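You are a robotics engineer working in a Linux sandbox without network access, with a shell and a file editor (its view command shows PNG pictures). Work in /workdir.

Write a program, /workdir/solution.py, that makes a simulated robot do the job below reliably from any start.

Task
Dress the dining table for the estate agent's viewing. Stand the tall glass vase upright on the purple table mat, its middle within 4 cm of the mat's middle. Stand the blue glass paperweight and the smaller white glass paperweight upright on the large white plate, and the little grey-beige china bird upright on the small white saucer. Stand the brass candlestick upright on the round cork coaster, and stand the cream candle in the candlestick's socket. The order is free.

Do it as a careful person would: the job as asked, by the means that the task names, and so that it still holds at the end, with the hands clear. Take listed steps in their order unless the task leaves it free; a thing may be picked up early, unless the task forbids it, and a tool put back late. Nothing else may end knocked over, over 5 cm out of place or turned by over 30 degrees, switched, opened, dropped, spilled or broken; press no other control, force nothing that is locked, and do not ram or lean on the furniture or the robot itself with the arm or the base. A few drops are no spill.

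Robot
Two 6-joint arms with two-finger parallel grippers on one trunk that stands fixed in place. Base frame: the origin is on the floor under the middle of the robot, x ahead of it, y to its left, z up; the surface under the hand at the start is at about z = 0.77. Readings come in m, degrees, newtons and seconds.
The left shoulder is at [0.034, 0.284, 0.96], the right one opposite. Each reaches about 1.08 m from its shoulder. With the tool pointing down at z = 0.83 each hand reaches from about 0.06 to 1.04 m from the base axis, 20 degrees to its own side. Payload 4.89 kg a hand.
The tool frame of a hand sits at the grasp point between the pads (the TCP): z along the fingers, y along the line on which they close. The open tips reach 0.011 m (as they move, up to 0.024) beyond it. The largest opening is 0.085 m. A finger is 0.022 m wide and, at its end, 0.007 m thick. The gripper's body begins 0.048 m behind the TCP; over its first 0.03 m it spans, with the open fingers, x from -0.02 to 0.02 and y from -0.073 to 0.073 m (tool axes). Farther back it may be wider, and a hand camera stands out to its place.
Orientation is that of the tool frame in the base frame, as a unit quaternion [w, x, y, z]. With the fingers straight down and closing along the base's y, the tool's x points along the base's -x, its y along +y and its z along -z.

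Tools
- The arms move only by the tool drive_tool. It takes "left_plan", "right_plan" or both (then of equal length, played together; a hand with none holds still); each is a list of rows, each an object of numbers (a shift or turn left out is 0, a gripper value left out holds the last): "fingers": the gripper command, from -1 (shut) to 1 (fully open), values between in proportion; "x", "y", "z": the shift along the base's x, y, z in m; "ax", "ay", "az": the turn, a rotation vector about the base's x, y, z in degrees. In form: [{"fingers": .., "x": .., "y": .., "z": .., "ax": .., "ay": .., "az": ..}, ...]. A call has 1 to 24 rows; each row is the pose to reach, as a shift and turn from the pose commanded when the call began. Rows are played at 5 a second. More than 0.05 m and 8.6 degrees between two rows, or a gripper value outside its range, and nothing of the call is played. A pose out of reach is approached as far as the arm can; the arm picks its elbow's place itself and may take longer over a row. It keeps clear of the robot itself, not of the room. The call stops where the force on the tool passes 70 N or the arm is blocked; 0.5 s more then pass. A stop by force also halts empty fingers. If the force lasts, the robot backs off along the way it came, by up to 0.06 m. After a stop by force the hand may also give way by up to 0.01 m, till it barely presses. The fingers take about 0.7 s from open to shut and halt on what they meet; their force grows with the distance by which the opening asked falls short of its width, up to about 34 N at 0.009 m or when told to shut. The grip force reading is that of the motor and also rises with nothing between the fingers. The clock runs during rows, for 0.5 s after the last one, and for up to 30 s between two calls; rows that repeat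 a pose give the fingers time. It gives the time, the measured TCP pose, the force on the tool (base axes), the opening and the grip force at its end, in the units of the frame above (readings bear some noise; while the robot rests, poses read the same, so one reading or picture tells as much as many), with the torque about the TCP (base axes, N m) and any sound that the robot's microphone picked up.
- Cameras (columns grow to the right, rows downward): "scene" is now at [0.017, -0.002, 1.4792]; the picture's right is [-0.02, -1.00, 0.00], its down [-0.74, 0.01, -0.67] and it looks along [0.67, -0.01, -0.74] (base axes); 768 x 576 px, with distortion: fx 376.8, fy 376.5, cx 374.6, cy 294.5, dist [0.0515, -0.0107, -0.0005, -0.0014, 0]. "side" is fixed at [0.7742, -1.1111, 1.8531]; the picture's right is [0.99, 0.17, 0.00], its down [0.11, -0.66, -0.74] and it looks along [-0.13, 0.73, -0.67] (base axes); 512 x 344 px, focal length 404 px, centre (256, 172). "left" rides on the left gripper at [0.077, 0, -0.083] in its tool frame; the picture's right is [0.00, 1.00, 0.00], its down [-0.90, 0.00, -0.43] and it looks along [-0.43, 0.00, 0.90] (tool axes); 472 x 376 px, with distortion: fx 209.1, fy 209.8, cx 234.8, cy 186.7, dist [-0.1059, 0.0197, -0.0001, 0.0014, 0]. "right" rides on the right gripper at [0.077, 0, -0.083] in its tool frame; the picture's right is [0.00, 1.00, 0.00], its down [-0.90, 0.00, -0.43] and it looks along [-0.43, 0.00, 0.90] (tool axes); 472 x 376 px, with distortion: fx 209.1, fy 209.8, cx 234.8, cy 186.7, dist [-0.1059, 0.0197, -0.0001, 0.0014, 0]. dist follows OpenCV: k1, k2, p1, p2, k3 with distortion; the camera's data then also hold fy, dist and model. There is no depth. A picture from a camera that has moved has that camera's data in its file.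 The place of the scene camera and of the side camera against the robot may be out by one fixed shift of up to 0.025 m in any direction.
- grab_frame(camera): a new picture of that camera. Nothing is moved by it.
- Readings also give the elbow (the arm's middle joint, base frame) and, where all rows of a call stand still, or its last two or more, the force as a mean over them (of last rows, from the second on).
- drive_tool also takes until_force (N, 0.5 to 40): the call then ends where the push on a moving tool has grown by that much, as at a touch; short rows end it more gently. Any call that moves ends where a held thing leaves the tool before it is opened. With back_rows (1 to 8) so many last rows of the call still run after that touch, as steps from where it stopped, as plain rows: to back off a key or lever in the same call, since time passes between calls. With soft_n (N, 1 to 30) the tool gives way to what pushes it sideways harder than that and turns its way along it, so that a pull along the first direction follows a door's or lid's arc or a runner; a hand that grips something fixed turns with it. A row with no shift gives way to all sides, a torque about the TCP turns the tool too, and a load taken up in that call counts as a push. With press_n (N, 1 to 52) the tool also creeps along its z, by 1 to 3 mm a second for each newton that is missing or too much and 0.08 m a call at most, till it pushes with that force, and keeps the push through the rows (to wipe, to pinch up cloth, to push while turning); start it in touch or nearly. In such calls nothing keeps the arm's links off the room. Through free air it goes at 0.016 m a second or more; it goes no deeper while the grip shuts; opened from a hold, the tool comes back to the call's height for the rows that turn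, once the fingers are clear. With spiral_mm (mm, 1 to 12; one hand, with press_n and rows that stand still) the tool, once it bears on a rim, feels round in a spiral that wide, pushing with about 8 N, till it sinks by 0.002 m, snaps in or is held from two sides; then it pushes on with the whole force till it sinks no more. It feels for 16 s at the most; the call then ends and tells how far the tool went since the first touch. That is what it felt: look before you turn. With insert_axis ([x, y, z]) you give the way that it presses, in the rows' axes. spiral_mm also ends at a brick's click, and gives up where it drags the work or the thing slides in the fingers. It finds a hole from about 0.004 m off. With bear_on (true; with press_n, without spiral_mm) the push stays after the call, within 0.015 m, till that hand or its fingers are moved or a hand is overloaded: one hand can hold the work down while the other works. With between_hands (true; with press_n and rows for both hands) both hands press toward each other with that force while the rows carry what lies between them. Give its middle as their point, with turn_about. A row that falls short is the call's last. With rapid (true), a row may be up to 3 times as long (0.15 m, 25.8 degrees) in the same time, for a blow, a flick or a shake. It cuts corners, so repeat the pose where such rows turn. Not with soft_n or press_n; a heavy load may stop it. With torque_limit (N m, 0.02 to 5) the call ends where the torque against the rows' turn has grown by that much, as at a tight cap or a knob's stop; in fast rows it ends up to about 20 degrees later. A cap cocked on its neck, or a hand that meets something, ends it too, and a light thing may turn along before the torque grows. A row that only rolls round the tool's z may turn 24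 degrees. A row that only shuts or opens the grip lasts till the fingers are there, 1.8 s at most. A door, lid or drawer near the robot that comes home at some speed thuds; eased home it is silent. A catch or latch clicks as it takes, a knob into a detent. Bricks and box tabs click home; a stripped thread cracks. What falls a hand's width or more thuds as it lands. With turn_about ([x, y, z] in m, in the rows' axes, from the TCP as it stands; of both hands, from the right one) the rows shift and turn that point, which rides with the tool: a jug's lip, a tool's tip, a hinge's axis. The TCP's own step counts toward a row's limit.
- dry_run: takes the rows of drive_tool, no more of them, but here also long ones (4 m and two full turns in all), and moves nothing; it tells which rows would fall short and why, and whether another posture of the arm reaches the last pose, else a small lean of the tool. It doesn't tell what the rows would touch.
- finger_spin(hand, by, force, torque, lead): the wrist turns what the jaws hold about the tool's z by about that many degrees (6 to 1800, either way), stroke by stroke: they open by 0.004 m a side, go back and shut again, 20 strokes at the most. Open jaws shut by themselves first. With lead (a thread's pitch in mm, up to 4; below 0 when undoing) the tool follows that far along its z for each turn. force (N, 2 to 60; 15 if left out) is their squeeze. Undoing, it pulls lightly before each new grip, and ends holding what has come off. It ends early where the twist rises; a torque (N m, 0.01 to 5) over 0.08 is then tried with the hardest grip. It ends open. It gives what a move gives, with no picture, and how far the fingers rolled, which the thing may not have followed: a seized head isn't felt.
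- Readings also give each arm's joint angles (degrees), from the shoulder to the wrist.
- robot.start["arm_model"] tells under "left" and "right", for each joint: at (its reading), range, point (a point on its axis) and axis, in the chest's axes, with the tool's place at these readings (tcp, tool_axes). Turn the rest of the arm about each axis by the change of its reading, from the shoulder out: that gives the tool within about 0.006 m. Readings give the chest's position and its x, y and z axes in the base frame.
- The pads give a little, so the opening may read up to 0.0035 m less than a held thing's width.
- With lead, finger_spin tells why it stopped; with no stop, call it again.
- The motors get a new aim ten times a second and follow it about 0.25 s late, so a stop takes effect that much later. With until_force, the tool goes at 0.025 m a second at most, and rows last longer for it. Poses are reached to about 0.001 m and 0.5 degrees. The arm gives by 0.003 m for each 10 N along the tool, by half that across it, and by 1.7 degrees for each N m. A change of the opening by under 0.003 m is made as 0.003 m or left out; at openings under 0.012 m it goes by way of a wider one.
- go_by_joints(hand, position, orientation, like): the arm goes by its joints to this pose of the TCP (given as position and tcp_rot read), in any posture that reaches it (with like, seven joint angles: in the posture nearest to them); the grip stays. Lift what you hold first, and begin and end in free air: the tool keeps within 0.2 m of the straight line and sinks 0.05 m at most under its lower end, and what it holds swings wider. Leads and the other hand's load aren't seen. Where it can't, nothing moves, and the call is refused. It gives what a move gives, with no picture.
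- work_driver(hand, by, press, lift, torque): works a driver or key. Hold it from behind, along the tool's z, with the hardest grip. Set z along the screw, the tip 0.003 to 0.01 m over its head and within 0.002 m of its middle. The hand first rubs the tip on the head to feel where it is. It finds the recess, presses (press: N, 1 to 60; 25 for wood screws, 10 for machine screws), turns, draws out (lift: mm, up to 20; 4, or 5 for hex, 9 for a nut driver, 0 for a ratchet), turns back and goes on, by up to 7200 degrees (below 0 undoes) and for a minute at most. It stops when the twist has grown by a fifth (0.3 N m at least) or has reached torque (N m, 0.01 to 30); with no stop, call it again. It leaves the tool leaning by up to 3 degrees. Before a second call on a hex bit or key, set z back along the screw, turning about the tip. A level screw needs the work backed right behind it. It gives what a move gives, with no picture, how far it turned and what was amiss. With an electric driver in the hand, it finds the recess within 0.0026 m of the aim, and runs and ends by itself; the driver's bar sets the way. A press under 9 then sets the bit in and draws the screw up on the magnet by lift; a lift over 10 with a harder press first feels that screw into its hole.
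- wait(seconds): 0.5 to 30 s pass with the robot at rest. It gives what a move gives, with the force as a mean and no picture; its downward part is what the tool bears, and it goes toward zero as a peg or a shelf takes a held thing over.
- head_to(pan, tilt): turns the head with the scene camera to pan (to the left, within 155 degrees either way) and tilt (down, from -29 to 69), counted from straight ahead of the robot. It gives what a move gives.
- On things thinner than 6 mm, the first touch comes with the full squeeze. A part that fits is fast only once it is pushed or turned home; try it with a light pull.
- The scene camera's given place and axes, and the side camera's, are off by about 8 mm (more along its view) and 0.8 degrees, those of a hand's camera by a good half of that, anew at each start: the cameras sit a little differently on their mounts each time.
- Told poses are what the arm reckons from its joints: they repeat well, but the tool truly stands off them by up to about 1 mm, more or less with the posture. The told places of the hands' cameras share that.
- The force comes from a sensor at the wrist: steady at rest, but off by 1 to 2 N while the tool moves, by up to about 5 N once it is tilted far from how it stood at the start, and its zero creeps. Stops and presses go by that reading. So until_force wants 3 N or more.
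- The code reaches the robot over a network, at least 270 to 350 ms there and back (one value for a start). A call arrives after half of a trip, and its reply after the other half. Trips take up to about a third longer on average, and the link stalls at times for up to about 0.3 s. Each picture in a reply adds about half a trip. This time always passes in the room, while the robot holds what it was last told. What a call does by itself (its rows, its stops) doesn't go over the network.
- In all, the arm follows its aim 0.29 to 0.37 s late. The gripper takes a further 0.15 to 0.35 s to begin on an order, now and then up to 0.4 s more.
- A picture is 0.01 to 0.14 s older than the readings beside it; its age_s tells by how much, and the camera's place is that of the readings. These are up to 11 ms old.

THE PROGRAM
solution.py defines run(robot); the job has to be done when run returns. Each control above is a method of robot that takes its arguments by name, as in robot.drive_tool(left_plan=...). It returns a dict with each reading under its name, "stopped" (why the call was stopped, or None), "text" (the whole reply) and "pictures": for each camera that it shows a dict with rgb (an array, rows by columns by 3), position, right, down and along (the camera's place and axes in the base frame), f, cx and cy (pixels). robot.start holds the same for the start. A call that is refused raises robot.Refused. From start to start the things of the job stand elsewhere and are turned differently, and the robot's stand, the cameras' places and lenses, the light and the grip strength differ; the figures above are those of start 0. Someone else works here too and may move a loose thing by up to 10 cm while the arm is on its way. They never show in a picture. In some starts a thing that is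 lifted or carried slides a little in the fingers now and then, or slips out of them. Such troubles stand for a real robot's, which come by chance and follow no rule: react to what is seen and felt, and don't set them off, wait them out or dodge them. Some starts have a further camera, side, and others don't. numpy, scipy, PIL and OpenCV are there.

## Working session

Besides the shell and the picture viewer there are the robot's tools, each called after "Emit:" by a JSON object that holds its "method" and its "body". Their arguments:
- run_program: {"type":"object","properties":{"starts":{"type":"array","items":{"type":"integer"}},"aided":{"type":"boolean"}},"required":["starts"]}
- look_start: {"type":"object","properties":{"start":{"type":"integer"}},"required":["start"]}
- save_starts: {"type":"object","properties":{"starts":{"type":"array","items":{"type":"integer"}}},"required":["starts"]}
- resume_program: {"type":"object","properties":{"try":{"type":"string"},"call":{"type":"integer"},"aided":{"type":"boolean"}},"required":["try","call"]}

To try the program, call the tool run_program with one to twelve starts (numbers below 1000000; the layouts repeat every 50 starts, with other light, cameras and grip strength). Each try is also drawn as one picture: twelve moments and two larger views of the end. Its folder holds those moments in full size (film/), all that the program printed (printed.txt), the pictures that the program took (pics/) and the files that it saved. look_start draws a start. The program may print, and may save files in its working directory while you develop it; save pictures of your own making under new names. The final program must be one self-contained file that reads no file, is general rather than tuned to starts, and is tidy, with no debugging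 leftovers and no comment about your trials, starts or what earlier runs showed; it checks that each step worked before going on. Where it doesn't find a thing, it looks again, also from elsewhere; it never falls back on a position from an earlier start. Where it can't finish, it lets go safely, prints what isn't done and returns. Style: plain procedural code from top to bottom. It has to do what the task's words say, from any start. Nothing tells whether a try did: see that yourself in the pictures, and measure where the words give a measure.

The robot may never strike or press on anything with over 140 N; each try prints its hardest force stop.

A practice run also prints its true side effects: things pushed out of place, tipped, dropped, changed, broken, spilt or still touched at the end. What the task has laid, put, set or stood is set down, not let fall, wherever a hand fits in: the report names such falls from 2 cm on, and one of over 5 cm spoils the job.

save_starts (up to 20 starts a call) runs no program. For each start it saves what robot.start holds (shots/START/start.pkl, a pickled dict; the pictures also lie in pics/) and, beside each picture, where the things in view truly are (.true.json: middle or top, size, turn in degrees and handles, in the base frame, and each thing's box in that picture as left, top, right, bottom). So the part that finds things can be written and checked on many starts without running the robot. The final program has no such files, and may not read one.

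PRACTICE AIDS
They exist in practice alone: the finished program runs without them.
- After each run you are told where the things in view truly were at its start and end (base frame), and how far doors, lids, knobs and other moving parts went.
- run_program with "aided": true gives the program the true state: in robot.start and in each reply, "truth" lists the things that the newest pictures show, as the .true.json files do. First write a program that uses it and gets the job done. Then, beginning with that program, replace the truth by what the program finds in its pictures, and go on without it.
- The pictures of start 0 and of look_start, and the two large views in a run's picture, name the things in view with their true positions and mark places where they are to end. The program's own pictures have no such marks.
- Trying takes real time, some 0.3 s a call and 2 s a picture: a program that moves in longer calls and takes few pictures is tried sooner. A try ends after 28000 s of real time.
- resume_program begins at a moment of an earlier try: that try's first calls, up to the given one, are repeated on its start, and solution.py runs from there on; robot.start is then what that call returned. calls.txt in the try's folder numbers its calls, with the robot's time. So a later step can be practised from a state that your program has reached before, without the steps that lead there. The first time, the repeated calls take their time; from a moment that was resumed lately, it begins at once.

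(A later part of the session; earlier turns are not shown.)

View /workdir/viz/m0.png

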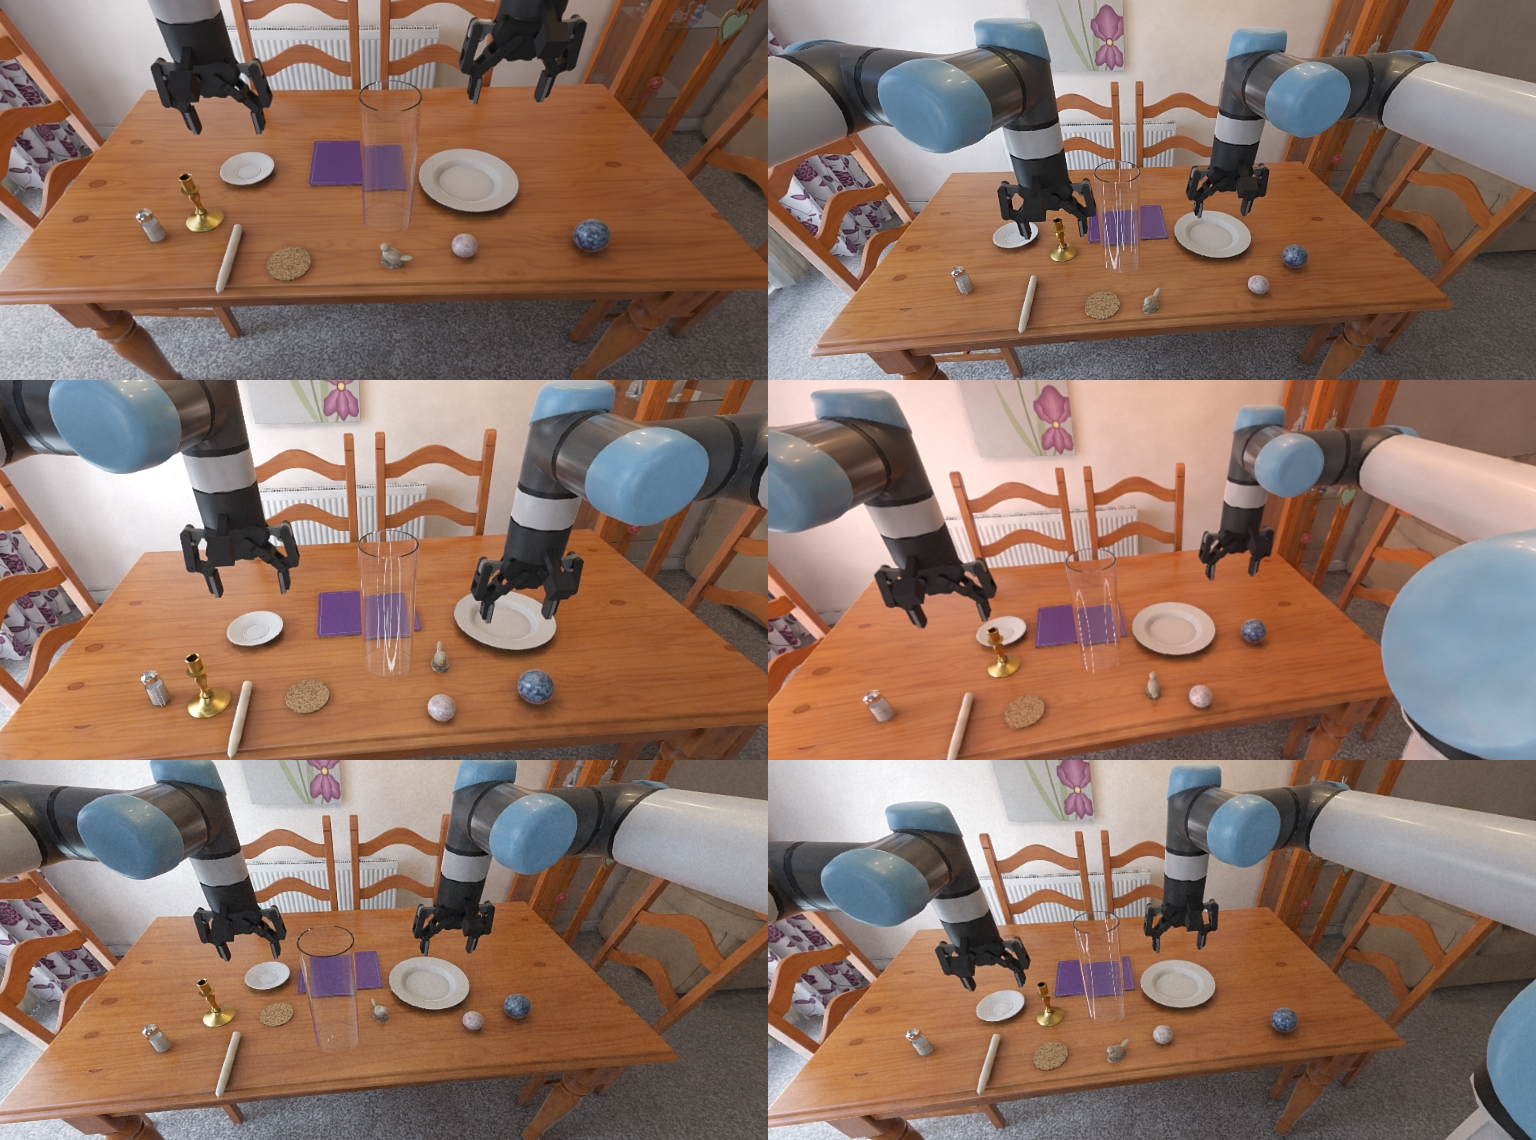

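View /workdir/viz/m1.png

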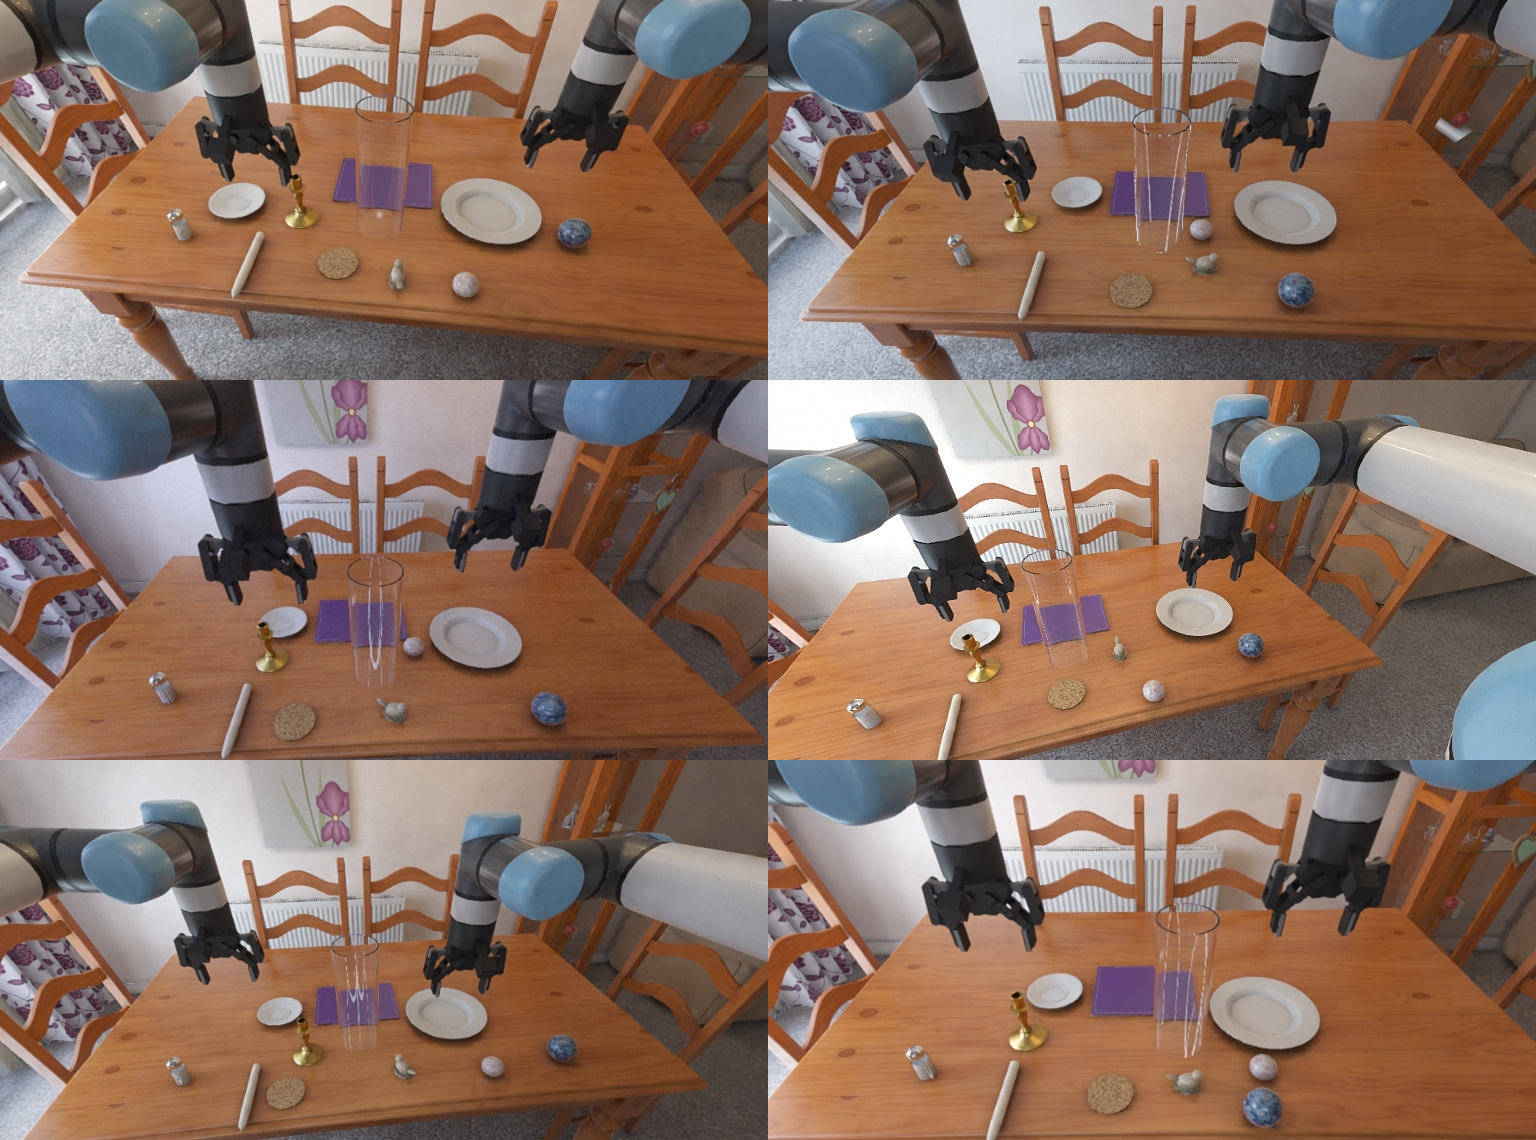

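```bash
cd /workdir; cat > lst.py <<'E'
import json,glob,pickle,sys
import numpy as np
names={'tall glass vase':'vase','table mat':'mat','dinner plate':'plate','china bird':'bird','saucer':'saucer','brass candlestick':'stick','coaster':'coaster','dinner candle':'candle','salt shaker':'salt'}
A={}
for s in range(0,50):
    T={}
    for f in glob.glob(f'shots/{s}/pics/*.true.json'):
        for t in json.load(open(f))['things']:
            n=names.get(t['name'],t['name'])
            if n=='glass paperweight': n='blue' if t['size'][0]>0.07 else 'white'
            if 'socket' in n: continue
            T[n]=t
    A[s]=T
    print(s,' '.join(f"{n[:4]}({100*T[n]['centre'][0]:.0f},{100*T[n]['centre'][1]:.0f})" for n in ['vase','mat','plate','blue','white','bird','saucer','stick','coaster','candle','salt'] if n in T),T['candle']['yaw'],T['mat']['yaw'],set(T)-set(names.values())-{'blue','white'} or '')
for n in ['vase','mat','plate','blue','white','bird','saucer','stick','coaster','candle','salt']:
    P=np.array([A[s][n]['centre'] for s in A if n in A[s]]); S=np.array([A[s][n]['size'] for s in A if n in A[s]])
    print(n,len(P),P.min(0),P.max(0),S.min(0),S.max(0))
pickle.dump(A,open('truth.pkl','wb'))
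E
python3 lst.py
```

```text
0 vase(70,-6) mat(94,1) plat(83,-29) blue(60,-53) whit(59,-24) bird(56,-8) sauc(90,33) stic(71,40) coas(56,17) cand(57,31) -90.0 -90.0 
1 vase(77,-1) mat(99,-4) plat(88,-34) blue(72,-57) whit(63,-41) bird(60,-9) sauc(93,36) stic(84,18) coas(60,5) cand(62,26) -90.0 -90.0 
2 vase(76,-8) mat(99,-4) plat(89,-41) blue(63,-39) whit(60,-18) bird(76,-21) sauc(92,27) stic(68,34) coas(67,12) cand(62,26) -90.0 -90.0 
3 vase(80,-4) mat(99,1) plat(88,-29) blue(80,-53) whit(59,-29) bird(64,-17) sauc(97,26) stic(82,24) coas(64,16) cand(62,31) -90.0 -90.0 
4 vase(58,2) mat(89,1) plat(78,-29) blue(63,-53) whit(59,-38) bird(67,-11) sauc(87,26) stic(70,38) coas(69,21) cand(52,31) -90.0 -90.0 
5 vase(73,2) mat(94,6) plat(83,-24) blue(59,-52) whit(59,-14) bird(56,-0) sauc(80,37) stic(74,21) coas(58,20) cand(57,36) -90.0 -90.0 
6 vase(75,6) mat(94,6) plat(83,-24) blue(75,-44) whit(56,-16) bird(56,-0) sauc(78,46) stic(76,27) coas(60,15) cand(57,36) salt(65,55) -90.0 -90.0 
7 vase(75,1) mat(94,1) plat(84,-34) blue(56,-30) whit(76,-10) bird(64,-10) sauc(92,26) stic(80,40) coas(56,7) cand(57,31) salt(65,50) -90.0 -90.0 
8 vase(65,-3) mat(89,1) plat(78,-34) blue(50,-44) whit(74,-14) bird(53,-6) sauc(87,26) stic(72,27) coas(51,17) cand(52,31) -90.0 -90.0 
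9 vase(75,1) mat(94,1) plat(83,-44) blue(61,-54) whit(54,-20) bird(72,-14) sauc(92,30) stic(76,26) coas(60,3) cand(57,31) -90.0 -90.0 
10 vase(75,-4) mat(94,-4) plat(83,-34) blue(62,-62) whit(58,-40) bird(60,-16) sauc(90,22) stic(70,12) coas(57,17) cand(57,26) salt(65,45) -90.0 -90.0 
11 vase(70,-7) mat(89,1) plat(78,-29) blue(48,-22) whit(60,-25) bird(56,-7) sauc(87,26) stic(71,30) coas(54,9) cand(52,31) -90.0 -90.0 
12 vase(75,1) mat(94,1) plat(82,-46) blue(62,-22) whit(56,-43) bird(62,-4) sauc(92,26) stic(75,31) coas(60,11) cand(57,31) -90.0 -90.0 
13 vase(77,4) mat(99,6) plat(88,-24) blue(62,-52) whit(62,-19) bird(58,1) sauc(88,46) stic(82,23) coas(67,28) cand(62,36) salt(70,55) -90.0 -90.0 
14 vase(64,-8) mat(89,1) plat(76,-32) blue(50,-55) whit(50,-36) bird(50,-18) sauc(83,36) stic(69,16) coas(55,21) cand(52,31) -90.0 -90.0 
15 vase(72,3) mat(94,6) plat(83,-24) blue(63,-48) whit(63,-17) bird(54,-12) sauc(86,39) stic(67,23) coas(55,4) cand(57,36) -90.0 -90.0 
16 vase(78,-8) mat(99,-4) plat(88,-34) blue(64,-50) whit(60,-28) bird(59,-5) sauc(97,21) stic(79,34) coas(77,9) cand(62,26) -90.0 -90.0 
17 vase(75,-0) mat(94,1) plat(83,-32) blue(55,-30) whit(54,-17) bird(63,-7) sauc(90,34) stic(75,14) coas(60,13) cand(57,31) salt(65,50) -90.0 -90.0 
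18 vase(78,-5) mat(99,1) plat(88,-46) blue(66,-52) whit(63,-18) bird(60,3) sauc(95,41) stic(77,21) coas(62,20) cand(62,31) -90.0 -90.0 
19 vase(79,-0) mat(99,1) plat(88,-29) blue(70,-50) whit(59,-22) bird(64,-3) sauc(91,40) stic(79,15) coas(61,11) cand(62,31) -90.0 -90.0 
20 vase(75,-4) mat(94,1) plat(83,-37) blue(62,-48) whit(59,-19) bird(60,-2) sauc(81,39) stic(75,14) coas(59,11) cand(57,31) -90.0 -90.0 
21 vase(75,1) mat(94,1) plat(84,-30) blue(68,-55) whit(60,-21) bird(61,-1) sauc(92,26) stic(76,40) coas(60,11) cand(57,31) -90.0 -90.0 
22 vase(69,5) mat(89,6) plat(78,-24) blue(70,-45) whit(59,-32) bird(54,-6) sauc(87,36) stic(71,37) coas(56,22) cand(52,36) -90.0 -90.0 
23 vase(72,-6) mat(99,1) plat(85,-31) blue(64,-33) whit(59,-21) bird(59,1) sauc(97,26) stic(82,33) coas(66,14) cand(62,31) salt(70,50) -90.0 -90.0 
24 vase(66,-4) mat(89,1) plat(78,-29) blue(60,-58) whit(52,-20) bird(50,-7) sauc(86,39) stic(70,27) coas(54,20) cand(52,31) -90.0 -90.0 
25 vase(71,3) mat(94,6) plat(83,-24) blue(61,-33) whit(57,-16) bird(56,-6) sauc(89,32) stic(78,49) coas(61,26) cand(57,36) salt(65,55) -90.0 -90.0 
26 vase(68,-5) mat(89,1) plat(78,-42) blue(55,-56) whit(50,-15) bird(51,-28) sauc(80,36) stic(71,10) coas(51,7) cand(52,31) -90.0 -90.0 
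27 vase(75,6) mat(94,6) plat(83,-29) blue(56,-44) whit(63,-7) bird(63,4) sauc(88,46) stic(89,27) coas(57,22) cand(57,36) -90.0 -90.0 
28 vase(79,-5) mat(99,1) plat(88,-29) blue(74,-53) whit(66,-23) bird(61,-4) sauc(90,40) stic(61,24) coas(62,10) cand(62,31) -90.0 -90.0 
29 vase(75,1) mat(94,1) plat(83,-29) blue(64,-40) whit(57,-25) bird(55,-6) sauc(90,31) stic(75,16) coas(60,10) cand(57,31) -90.0 -90.0 
30 vase(79,-6) mat(99,1) plat(86,-45) blue(63,-30) whit(88,-22) bird(63,-9) sauc(88,40) stic(84,23) coas(70,18) cand(62,31) -90.0 -90.0 
31 vase(75,6) mat(94,6) plat(85,-29) blue(64,-39) whit(69,-9) bird(55,-16) sauc(86,45) stic(70,26) coas(59,6) cand(57,36) -90.0 -90.0 
32 vase(72,-3) mat(94,1) plat(83,-29) blue(58,-30) whit(59,-15) bird(55,-5) sauc(88,40) stic(75,16) coas(56,15) cand(57,31) -90.0 -90.0 
33 vase(75,1) mat(94,1) plat(82,-33) blue(59,-42) whit(64,-8) bird(54,-26) sauc(88,35) stic(75,13) coas(60,6) cand(57,31) salt(65,50) -90.0 -90.0 
34 vase(73,4) mat(94,1) plat(82,-47) blue(76,-22) whit(59,-23) bird(55,-8) sauc(91,42) stic(75,31) coas(58,8) cand(57,31) salt(65,50) -90.0 -90.0 
35 vase(70,-6) mat(99,-4) plat(88,-34) blue(58,-50) whit(64,-29) bird(68,-18) sauc(90,36) stic(81,20) coas(62,12) cand(62,26) salt(70,45) -90.0 -90.0 
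36 vase(80,-7) mat(99,-4) plat(88,-36) blue(60,-47) whit(66,-28) bird(61,-5) sauc(94,32) stic(79,9) coas(65,14) cand(62,26) salt(70,45) -90.0 -90.0 
37 vase(72,-0) mat(94,6) plat(84,-29) blue(58,-30) whit(64,-16) bird(60,4) sauc(91,37) stic(74,32) coas(59,15) cand(57,36) salt(65,55) -90.0 -90.0 
38 vase(68,1) mat(89,6) plat(75,-33) blue(49,-38) whit(54,-18) bird(50,-8) sauc(85,39) stic(70,23) coas(56,25) cand(52,36) salt(60,55) -90.0 -90.0 
39 vase(75,1) mat(94,1) plat(83,-33) blue(60,-55) whit(64,-28) bird(61,1) sauc(84,34) stic(75,16) coas(61,11) cand(57,31) salt(65,50) -90.0 -90.0 
40 vase(68,-4) mat(89,1) plat(76,-46) blue(54,-34) whit(52,-22) bird(50,-10) sauc(88,25) stic(72,34) coas(50,12) cand(52,31) salt(60,50) -90.0 -90.0 
41 vase(69,-6) mat(89,1) plat(71,-29) blue(50,-43) whit(49,-32) bird(49,13) sauc(87,26) stic(67,40) coas(70,24) cand(52,31) salt(60,50) -90.0 -90.0 
42 vase(79,-3) mat(99,1) plat(86,-45) blue(59,-32) whit(64,-16) bird(81,11) sauc(92,34) stic(64,8) coas(65,21) cand(62,31) -90.0 -90.0 
43 vase(74,-12) mat(94,-4) plat(84,-41) blue(62,-47) whit(56,-21) bird(53,-3) sauc(86,33) stic(76,16) coas(70,2) cand(57,26) -90.0 -90.0 
44 vase(66,-2) mat(89,1) plat(78,-29) blue(70,-50) whit(49,-21) bird(49,-7) sauc(84,36) stic(71,18) coas(57,20) cand(52,31) salt(60,50) -90.0 -90.0 
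45 vase(75,3) mat(94,1) plat(83,-29) blue(68,-51) whit(54,-11) bird(58,-0) sauc(84,35) stic(76,17) coas(57,14) cand(57,31) -90.0 -90.0 
46 vase(75,-12) mat(94,-4) plat(83,-34) blue(56,-60) whit(59,-25) bird(61,-7) sauc(92,24) stic(69,35) coas(60,6) cand(57,26) -90.0 -90.0 
47 vase(73,1) mat(94,1) plat(84,-39) blue(57,-33) whit(59,-16) bird(78,-15) sauc(92,26) stic(73,30) coas(55,14) cand(57,31) -90.0 -90.0 
48 vase(77,-4) mat(99,1) plat(88,-29) blue(67,-37) whit(60,-13) bird(62,4) sauc(97,26) stic(80,34) coas(62,14) cand(62,31) salt(70,50) -90.0 -90.0 
49 vase(78,-13) mat(99,-4) plat(87,-37) blue(67,-60) whit(62,-24) bird(61,-11) sauc(89,31) stic(80,15) coas(68,12) cand(62,26) -90.0 -90.0 
vase 50 [ 0.581 -0.128  0.939] [0.799 0.06  0.939] [0.122 0.122 0.338] [0.122 0.122 0.338]
mat 50 [ 0.89  -0.04   0.773] [0.99  0.06  0.773] [0.29  0.215 0.006] [0.29  0.215 0.006]
plate 50 [ 0.708 -0.473  0.782] [ 0.892 -0.24   0.782] [0.27  0.266 0.025] [0.27  0.266 0.025]
blue 50 [ 0.485 -0.621  0.805] [ 0.798 -0.218  0.805] [0.076 0.076 0.071] [0.076 0.076 0.071]
white 50 [ 0.491 -0.433  0.793] [ 0.881 -0.067  0.793] [0.06  0.06  0.046] [0.06  0.06  0.046]
bird 50 [ 0.488 -0.276  0.796] [0.813 0.133 0.796] [0.078 0.044 0.053] [0.078 0.044 0.053]
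saucer 50 [0.785 0.21  0.78 ] [0.97  0.461 0.78 ] [0.15  0.148 0.02 ] [0.15  0.148 0.02 ]
stick 50 [0.614 0.075 0.84 ] [0.892 0.489 0.84 ] [0.09  0.09  0.139] [0.09  0.09  0.139]
coaster 50 [0.503 0.019 0.773] [0.772 0.275 0.773] [0.1   0.1   0.006] [0.1   0.1   0.006]
candle 50 [0.523 0.26  0.78 ] [0.623 0.36  0.78 ] [0.021 0.021 0.194] [0.021 0.021 0.194]
salt 18 [0.6   0.45  0.814] [0.7   0.55  0.814] [0.042 0.042 0.088] [0.042 0.042 0.088]
```

```bash
cd /workdir; cat > solution.py <<'E'
import numpy as np, os, pickle, time
from scipy.spatial.transform import Rotation as Rot

def quat(q): return Rot.from_quat([q[1],q[2],q[3],q[0]]).as_matrix()
DOWN=np.diag([-1.,1,-1])
def ori(yaw=0,tilt=0,roll=0):
    return Rot.from_euler('z',yaw,degrees=True).as_matrix()@Rot.from_euler('y',-tilt,degrees=True).as_matrix()@DOWN@Rot.from_euler('z',roll,degrees=True).as_matrix()
S={}
def move(robot,h,p,R,fingers=None,**kw):
    p0,R0=S[h]; p=np.array(p,float)
    rv=Rot.from_matrix(R@R0.T).as_rotvec()
    n=int(max(np.linalg.norm(p-p0)/0.04,np.degrees(np.linalg.norm(rv))/8,1))+1
    assert n<=24
    rows=[]
    for i in range(1,n+1):
        d=(p-p0)*i/n; a=np.degrees(rv)*i/n
        r=dict(x=d[0],y=d[1],z=d[2],ax=a[0],ay=a[1],az=a[2])
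        if fingers is not None: r['fingers']=fingers
        rows.append(r)
    t=time.time()
    r=robot.drive_tool(**{h+'_plan':rows},**kw)
    S[h]=(p,R)
    print('move',h,p,'->',r[h+'_position'],r['stopped'],list(r['pictures']),round(time.time()-t,1))
    return r
def run(robot):
    print(os.getcwd(),os.listdir('.'),[a for a in dir(robot) if not a.startswith('_')])
    st=robot.start
    for h in('left','right'): S[h]=(np.array(st[h+'_position']),quat(st[h+'_tcp_rot']))
    T={}
    for t in st['truth']:
        n=t['name']
        if n=='glass paperweight': n='blue' if t['size'][0]>0.07 else 'white'
        T[n]=np.array(t.get('centre',t.get('top')))
    print(T)
    log=[]
    def snap(h,tag):
        t=time.time()
        r=robot.grab_frame(camera=h)
        print(tag,list(r.keys()),round(time.time()-t,1))
        log.append((tag,r))
    r=move(robot,'left',[0.5,0.3,1.0],ori())
    print(r['text'])
    c=T['dinner candle']
    move(robot,'left',[c[0]+0.08,c[1]-0.03,0.86],ori()); snap('left','candle far')
    move(robot,'left',[c[0]-0.07,c[1],0.83],ori()); snap('left','candle near')
    move(robot,'left',[c[0],c[1],1.0],ori())
    c=T['brass candlestick']
    move(robot,'left',[c[0],c[1],0.96],ori()); snap('left','stick top')
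    move(robot,'left',[c[0]-0.1,c[1],0.98],ori(0,45)); 
    move(robot,'left',[c[0]-0.1,c[1],0.88],ori(0,45)); snap('left','stick side')
    move(robot,'left',[c[0]-0.15,c[1],1.0],ori(0,45)); 
    move(robot,'left',[0.45,0.15,1.0],ori(-40,45));  snap('left','vase side')
    move(robot,'left',[0.45,0.15,0.9],ori(-40,45));  snap('left','vase side')
    move(robot,'left',[0.45,0.35,1.1],ori(0,0))
    c=T['blue']
    move(robot,'right',[c[0],c[1],1.0],ori())
    move(robot,'right',[c[0],c[1],0.88],ori()); snap('right','blue')
    move(robot,'right',[c[0]-0.08,c[1],0.86],ori(0,35)); snap('right','blue side')
    c=T['white']
    move(robot,'right',[c[0]-0.08,c[1],0.86],ori(0,35)); snap('right','white side')
    c=T['china bird']
    move(robot,'right',[c[0]-0.08,c[1],0.86],ori(0,35)); snap('right','bird side')
    move(robot,'right',[c[0]-0.02,c[1],0.87],ori(0,10)); snap('right','bird top')
    pickle.dump(log,open('log.pkl','wb'))
E
```

```text
(no output)
```

Emit:
{"method": "run_program", "body": {"starts": [0], "aided": true}}

```text
start 0: the program ran to its end; ended at 41 s after 28 calls; force stops 0; side effects: none; picture: runs/004_start0/film.png
truly, at the start (base frame, m): tall glass vase middle [0.697, -0.06, 0.939], turned -88.0 degrees; table mat middle [0.94, 0.01, 0.773], turned -90.0 degrees; glass paperweight middle [0.6, -0.533, 0.805], turned 105.0 degrees; dinner plate middle [0.83, -0.29, 0.782], turned -90.0 degrees; glass paperweight middle [0.587, -0.238, 0.793], turned -16.0 degrees; china bird middle [0.556, -0.076, 0.796], turned 65.0 degrees; saucer middle [0.896, 0.332, 0.78], turned 0.0 degrees; brass candlestick middle [0.707, 0.404, 0.84], turned 97.0 degrees; coaster middle [0.558, 0.172, 0.773], turned 108.0 degrees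; dinner candle middle [0.573, 0.31, 0.78], turned -90.0 degrees; left candlestick's socket top [0.707, 0.404, 0.882], turned 97.0 degrees
truly, at the end (base frame, m): tall glass vase middle [0.697, -0.06, 0.939], turned -88.0 degrees; table mat middle [0.94, 0.01, 0.773], turned -90.0 degrees; glass paperweight middle [0.6, -0.533, 0.805], turned 105.0 degrees; dinner plate middle [0.83, -0.29, 0.782], turned -90.0 degrees; glass paperweight middle [0.587, -0.238, 0.793], turned -16.0 degrees; china bird middle [0.556, -0.076, 0.796], turned 65.0 degrees; saucer middle [0.896, 0.332, 0.78], turned 0.0 degrees; brass candlestick middle [0.707, 0.404, 0.84], turned 97.0 degrees; coaster middle [0.558, 0.172, 0.773], turned 108.0 degrees; dinner candle middle [0.573, 0.31, 0.78], turned -90.0 degrees; left candlestick's socket top [0.707, 0.404, 0.882], turned 97.0 degrees; salt shaker middle [0.65, 0.5, 0.814], turned -90.0 degrees
 0.0]
left_gripper_width: 0.0853
left_gripper_force: 0.2
left_joint angles: [-1.9, -4.0, 0.0, 115.3, 111.2, 89.9, -2.0]
left_elbow: [0.0299, 0.4121, 1.3838]
right_position: [0.5181, -0.2144, 1.2019]
right_tcp_rot: [0.001, 0.0, 1.0, 0.0]
right_contact_force: [0.0, 0.0, -0.1]
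right_moment: [0.01, -0.01, 0.0]
right_gripper_width: 0.0853
right_gripper_force: 0.1
right_joint angles: [8.7, -0.5, 0.0, 81.9, 81.4, 90.0, 8.7]
right_elbow: [0.055, -0.4143, 1.385]
left joints allow a turn about the tool's z of: [170.0, -170.0]
chest position: [-0.0001, 0.0001, 0.96]
chest axes: [[1.0, 0.0, 0.0001], [0.0, 1.0, 0.0], [-0.0001, 0.0, 1.0]]
head pan, tilt: [-1.1, 47.6]
move left [0.653 0.28  0.86 ] -> [0.653, 0.2796, 0.8596] None [] 3.0
candle far ['stopped', 'text', 'taken', 'truth', 'pictures'] 1.6
move left [0.503 0.31  0.83 ] -> [0.5024, 0.3102, 0.8303] None [] 2.4
candle near ['stopped', 'text', 'taken', 'truth', 'pictures'] 2.8
move left [0.573 0.31  1.   ] -> [0.5729, 0.3101, 0.9996] None [] 3.0
move left [0.707 0.404 0.96 ] -> [0.7067, 0.4044, 0.9599] None [] 2.6
stick top ['stopped', 'text', 'taken', 'truth', 'pictures'] 1.5
move left [0.607 0.404 0.98 ] -> [0.6066, 0.4045, 0.9797] None [] 3.5
move left [0.607 0.404 0.88 ] -> [0.6073, 0.4045, 0.8802] None [] 3.5
stick side ['stopped', 'text', 'taken', 'truth', 'pictures'] 1.5
move left [0.557 0.404 1.   ] -> [0.5568, 0.4045, 0.9994] None [] 2.6
move left [0.45 0.15 1.  ] -> [0.4498, 0.1501, 0.9997] None [] 2.8
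vase side ['stopped', 'text', 'taken', 'truth', 'pictures'] 2.4
move left [0.45 0.15 0.9 ] -> [0.4497, 0.15, 0.9003] None [] 2.1
vase side ['stopped', 'text', 'taken', 'truth', 'pictures'] 1.6
move left [0.45 0.35 1.1 ] -> [0.4493, 0.35, 1.1004] None [] 3.6
move right [ 0.6   -0.533  1.   ] -> [0.5993, -0.5331, 1.0006] None [] 5.2
move right [ 0.6   -0.533  0.88 ] -> [0.6002, -0.5324, 0.8801] None [] 2.6
blue ['stopped', 'text', 'taken', 'truth', 'pictures'] 1.5
move right [ 0.52  -0.533  0.86 ] -> [0.5198, -0.5327, 0.8605] None [] 3.7
blue side ['stopped', 'text', 'taken', 'truth', 'pictures'] 1.8
move right [ 0.507 -0.238  0.86 ] -> [0.5067, -0.2377, 0.8599] None [] 3.8
white side ['stopped', 'text', 'taken', 'truth', 'pictures'] 2.4
move right [ 0.476 -0.076  0.86 ] -> [0.4757, -0.0761, 0.8603] None [] 2.9
bird side ['stopped', 'text', 'taken', 'truth', 'pictures'] 1.6
move right [ 0.536 -0.076  0.87 ] -> [0.536, -0.0758, 0.8703] None [] 2.7
bird top ['stopped', 'text', 'taken', 'truth', 'pictures'] 1.7
```

```bash
cd /workdir; ls -R runs/004_start0 | head -60; head -c 1500 runs/004_start0/printed.txt; head -20 runs/004_start0/calls.txt; python3 -c "
import cv2,glob,numpy as np
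fs=sorted(glob.glob('runs/004_start0/pics/*.png'));print(fs)
ims=[cv2.imread(f) for f in fs if '000_' not in f]
ims=[cv2.resize(i,None,fx=1.5,fy=1.5,interpolation=cv2.INTER_CUBIC) for i in ims]
while len(ims)%6: ims.append(ims[0]*0)
for k in range(len(ims)//6):
  cv2.imwrite(f'viz/a{k}.png',np.vstack([np.hstack(ims[k*6+i*3:k*6+i*3+3]) for i in range(2)]))
"
```

```text
runs/004_start0:
calls.txt
film
film.png
log.pkl
pics
printed.txt
solution.py

runs/004_start0/film:
00_0s.png
01_6s.png
02_6s.png
03_14s.png
04_20s.png
05_20s.png
06_25s.png
07_25s.png
08_30s.png
09_36s.png
10_36s.png
11_41s.png

runs/004_start0/pics:
000_left.json
000_left.png
000_right.json
000_right.png
000_scene.json
000_scene.png
000_side.json
000_side.png
003_left.json
003_left.png
006_left.json
006_left.png
009_left.json
009_left.png
013_left.json
013_left.png
017_left.json
017_left.png
019_left.json
019_left.png
024_right.json
024_right.png
027_right.json
027_right.png
030_right.json
030_right.png
032_right.json
032_right.png
034_right.json
034_right.png
/workdir/runs/004_start0 ['.link', 'solution.py', 'printed.txt', 'pics'] ['Refused', 'start']
{'tall glass vase': array([ 0.697, -0.06 ,  0.939]), 'table mat': array([0.94 , 0.01 , 0.773]), 'blue': array([ 0.6  , -0.533,  0.805]), 'dinner plate': array([ 0.83 , -0.29 ,  0.782]), 'white': array([ 0.587, -0.238,  0.793]), 'china bird': array([ 0.556, -0.076,  0.796]), 'saucer': array([0.896, 0.332, 0.78 ]), 'brass candlestick': array([0.707, 0.404, 0.84 ]), 'coaster': array([0.558, 0.172, 0.773]), 'dinner candle': array([0.573, 0.31 , 0.78 ]), "left candlestick's socket": array([0.707, 0.404, 0.882])}
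move left [0.5 0.3 1. ] -> [0.4996, 0.3002, 0.9998] None [] 2.8
time_s: 1.9
left_position: [0.4996, 0.3002, 0.9998]
left_tcp_rot: [0.0, 0.001, 1.0, -0.001]
left_contact_force: [0.0, 0.1, 0.3]
left_moment: [0.0, 0.0, 0.0]
left_gripper_width: 0.0853
left_gripper_force: 0.2
left_joint angles: [-1.9, -4.0, 0.0, 115.3, 111.2, 89.9, -2.0]
left_elbow: [0.0299, 0.4121, 1.3838]
right_position: [0.5181, -0.2144, 1.2019]
right_tcp_rot: [0.001, 0.0, 1.0, 0.0]
right_contact_force: [0.0, 0.0, -0.1]
right_moment: [0.01, -0.01, 0.0]
right_gripper_width: 0.0853
right_gripper_force: 0.1
right_joint angles: [8.7, -0.5, 0.0, 81.9, 81.4, 90.0, 8.7]
right_elbow: [0.055, -0.4143, 1.385]
left joints allow a turn about the tool's z of: [170.0, -170.0]
chest position: [-0.0001, 0.0001, 0.96]
chest axes: [[1.0, 0.0, 0.0001], [0.0, 1.0, 0.0], [-0.0001, 0.0, 1.0]]
head pan, tilt: [-1.1, 47.6]
move left [0.6531 1.9 s drive_tool
2 4.0 s drive_tool
3 4.3 s grab_frame
4 6.2 s drive_tool
5 6.6 s grab_frame
6 8.8 s drive_tool
7 10.7 s drive_tool
8 11.0 s grab_frame
9 13.6 s drive_tool
10 15.1 s drive_tool
11 15.4 s grab_frame
12 17.4 s drive_tool
13 19.8 s drive_tool
14 20.1 s grab_frame
15 21.8 s drive_tool
16 22.1 s grab_frame
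17 24.9 s drive_tool
18 28.0 s drive_tool
19 29.8 s drive_tool
20 30.2 s grab_frame
['runs/004_start0/pics/000_left.png', 'runs/004_start0/pics/000_right.png', 'runs/004_start0/pics/000_scene.png', 'runs/004_start0/pics/000_side.png', 'runs/004_start0/pics/003_left.png', 'runs/004_start0/pics/006_left.png', 'runs/004_start0/pics/009_left.png', 'runs/004_start0/pics/013_left.png', 'runs/004_start0/pics/017_left.png', 'runs/004_start0/pics/019_left.png', 'runs/004_start0/pics/024_right.png', 'runs/004_start0/pics/027_right.png', 'runs/004_start0/pics/030_right.png', 'runs/004_start0/pics/032_right.png', 'runs/004_start0/pics/034_right.png']
```

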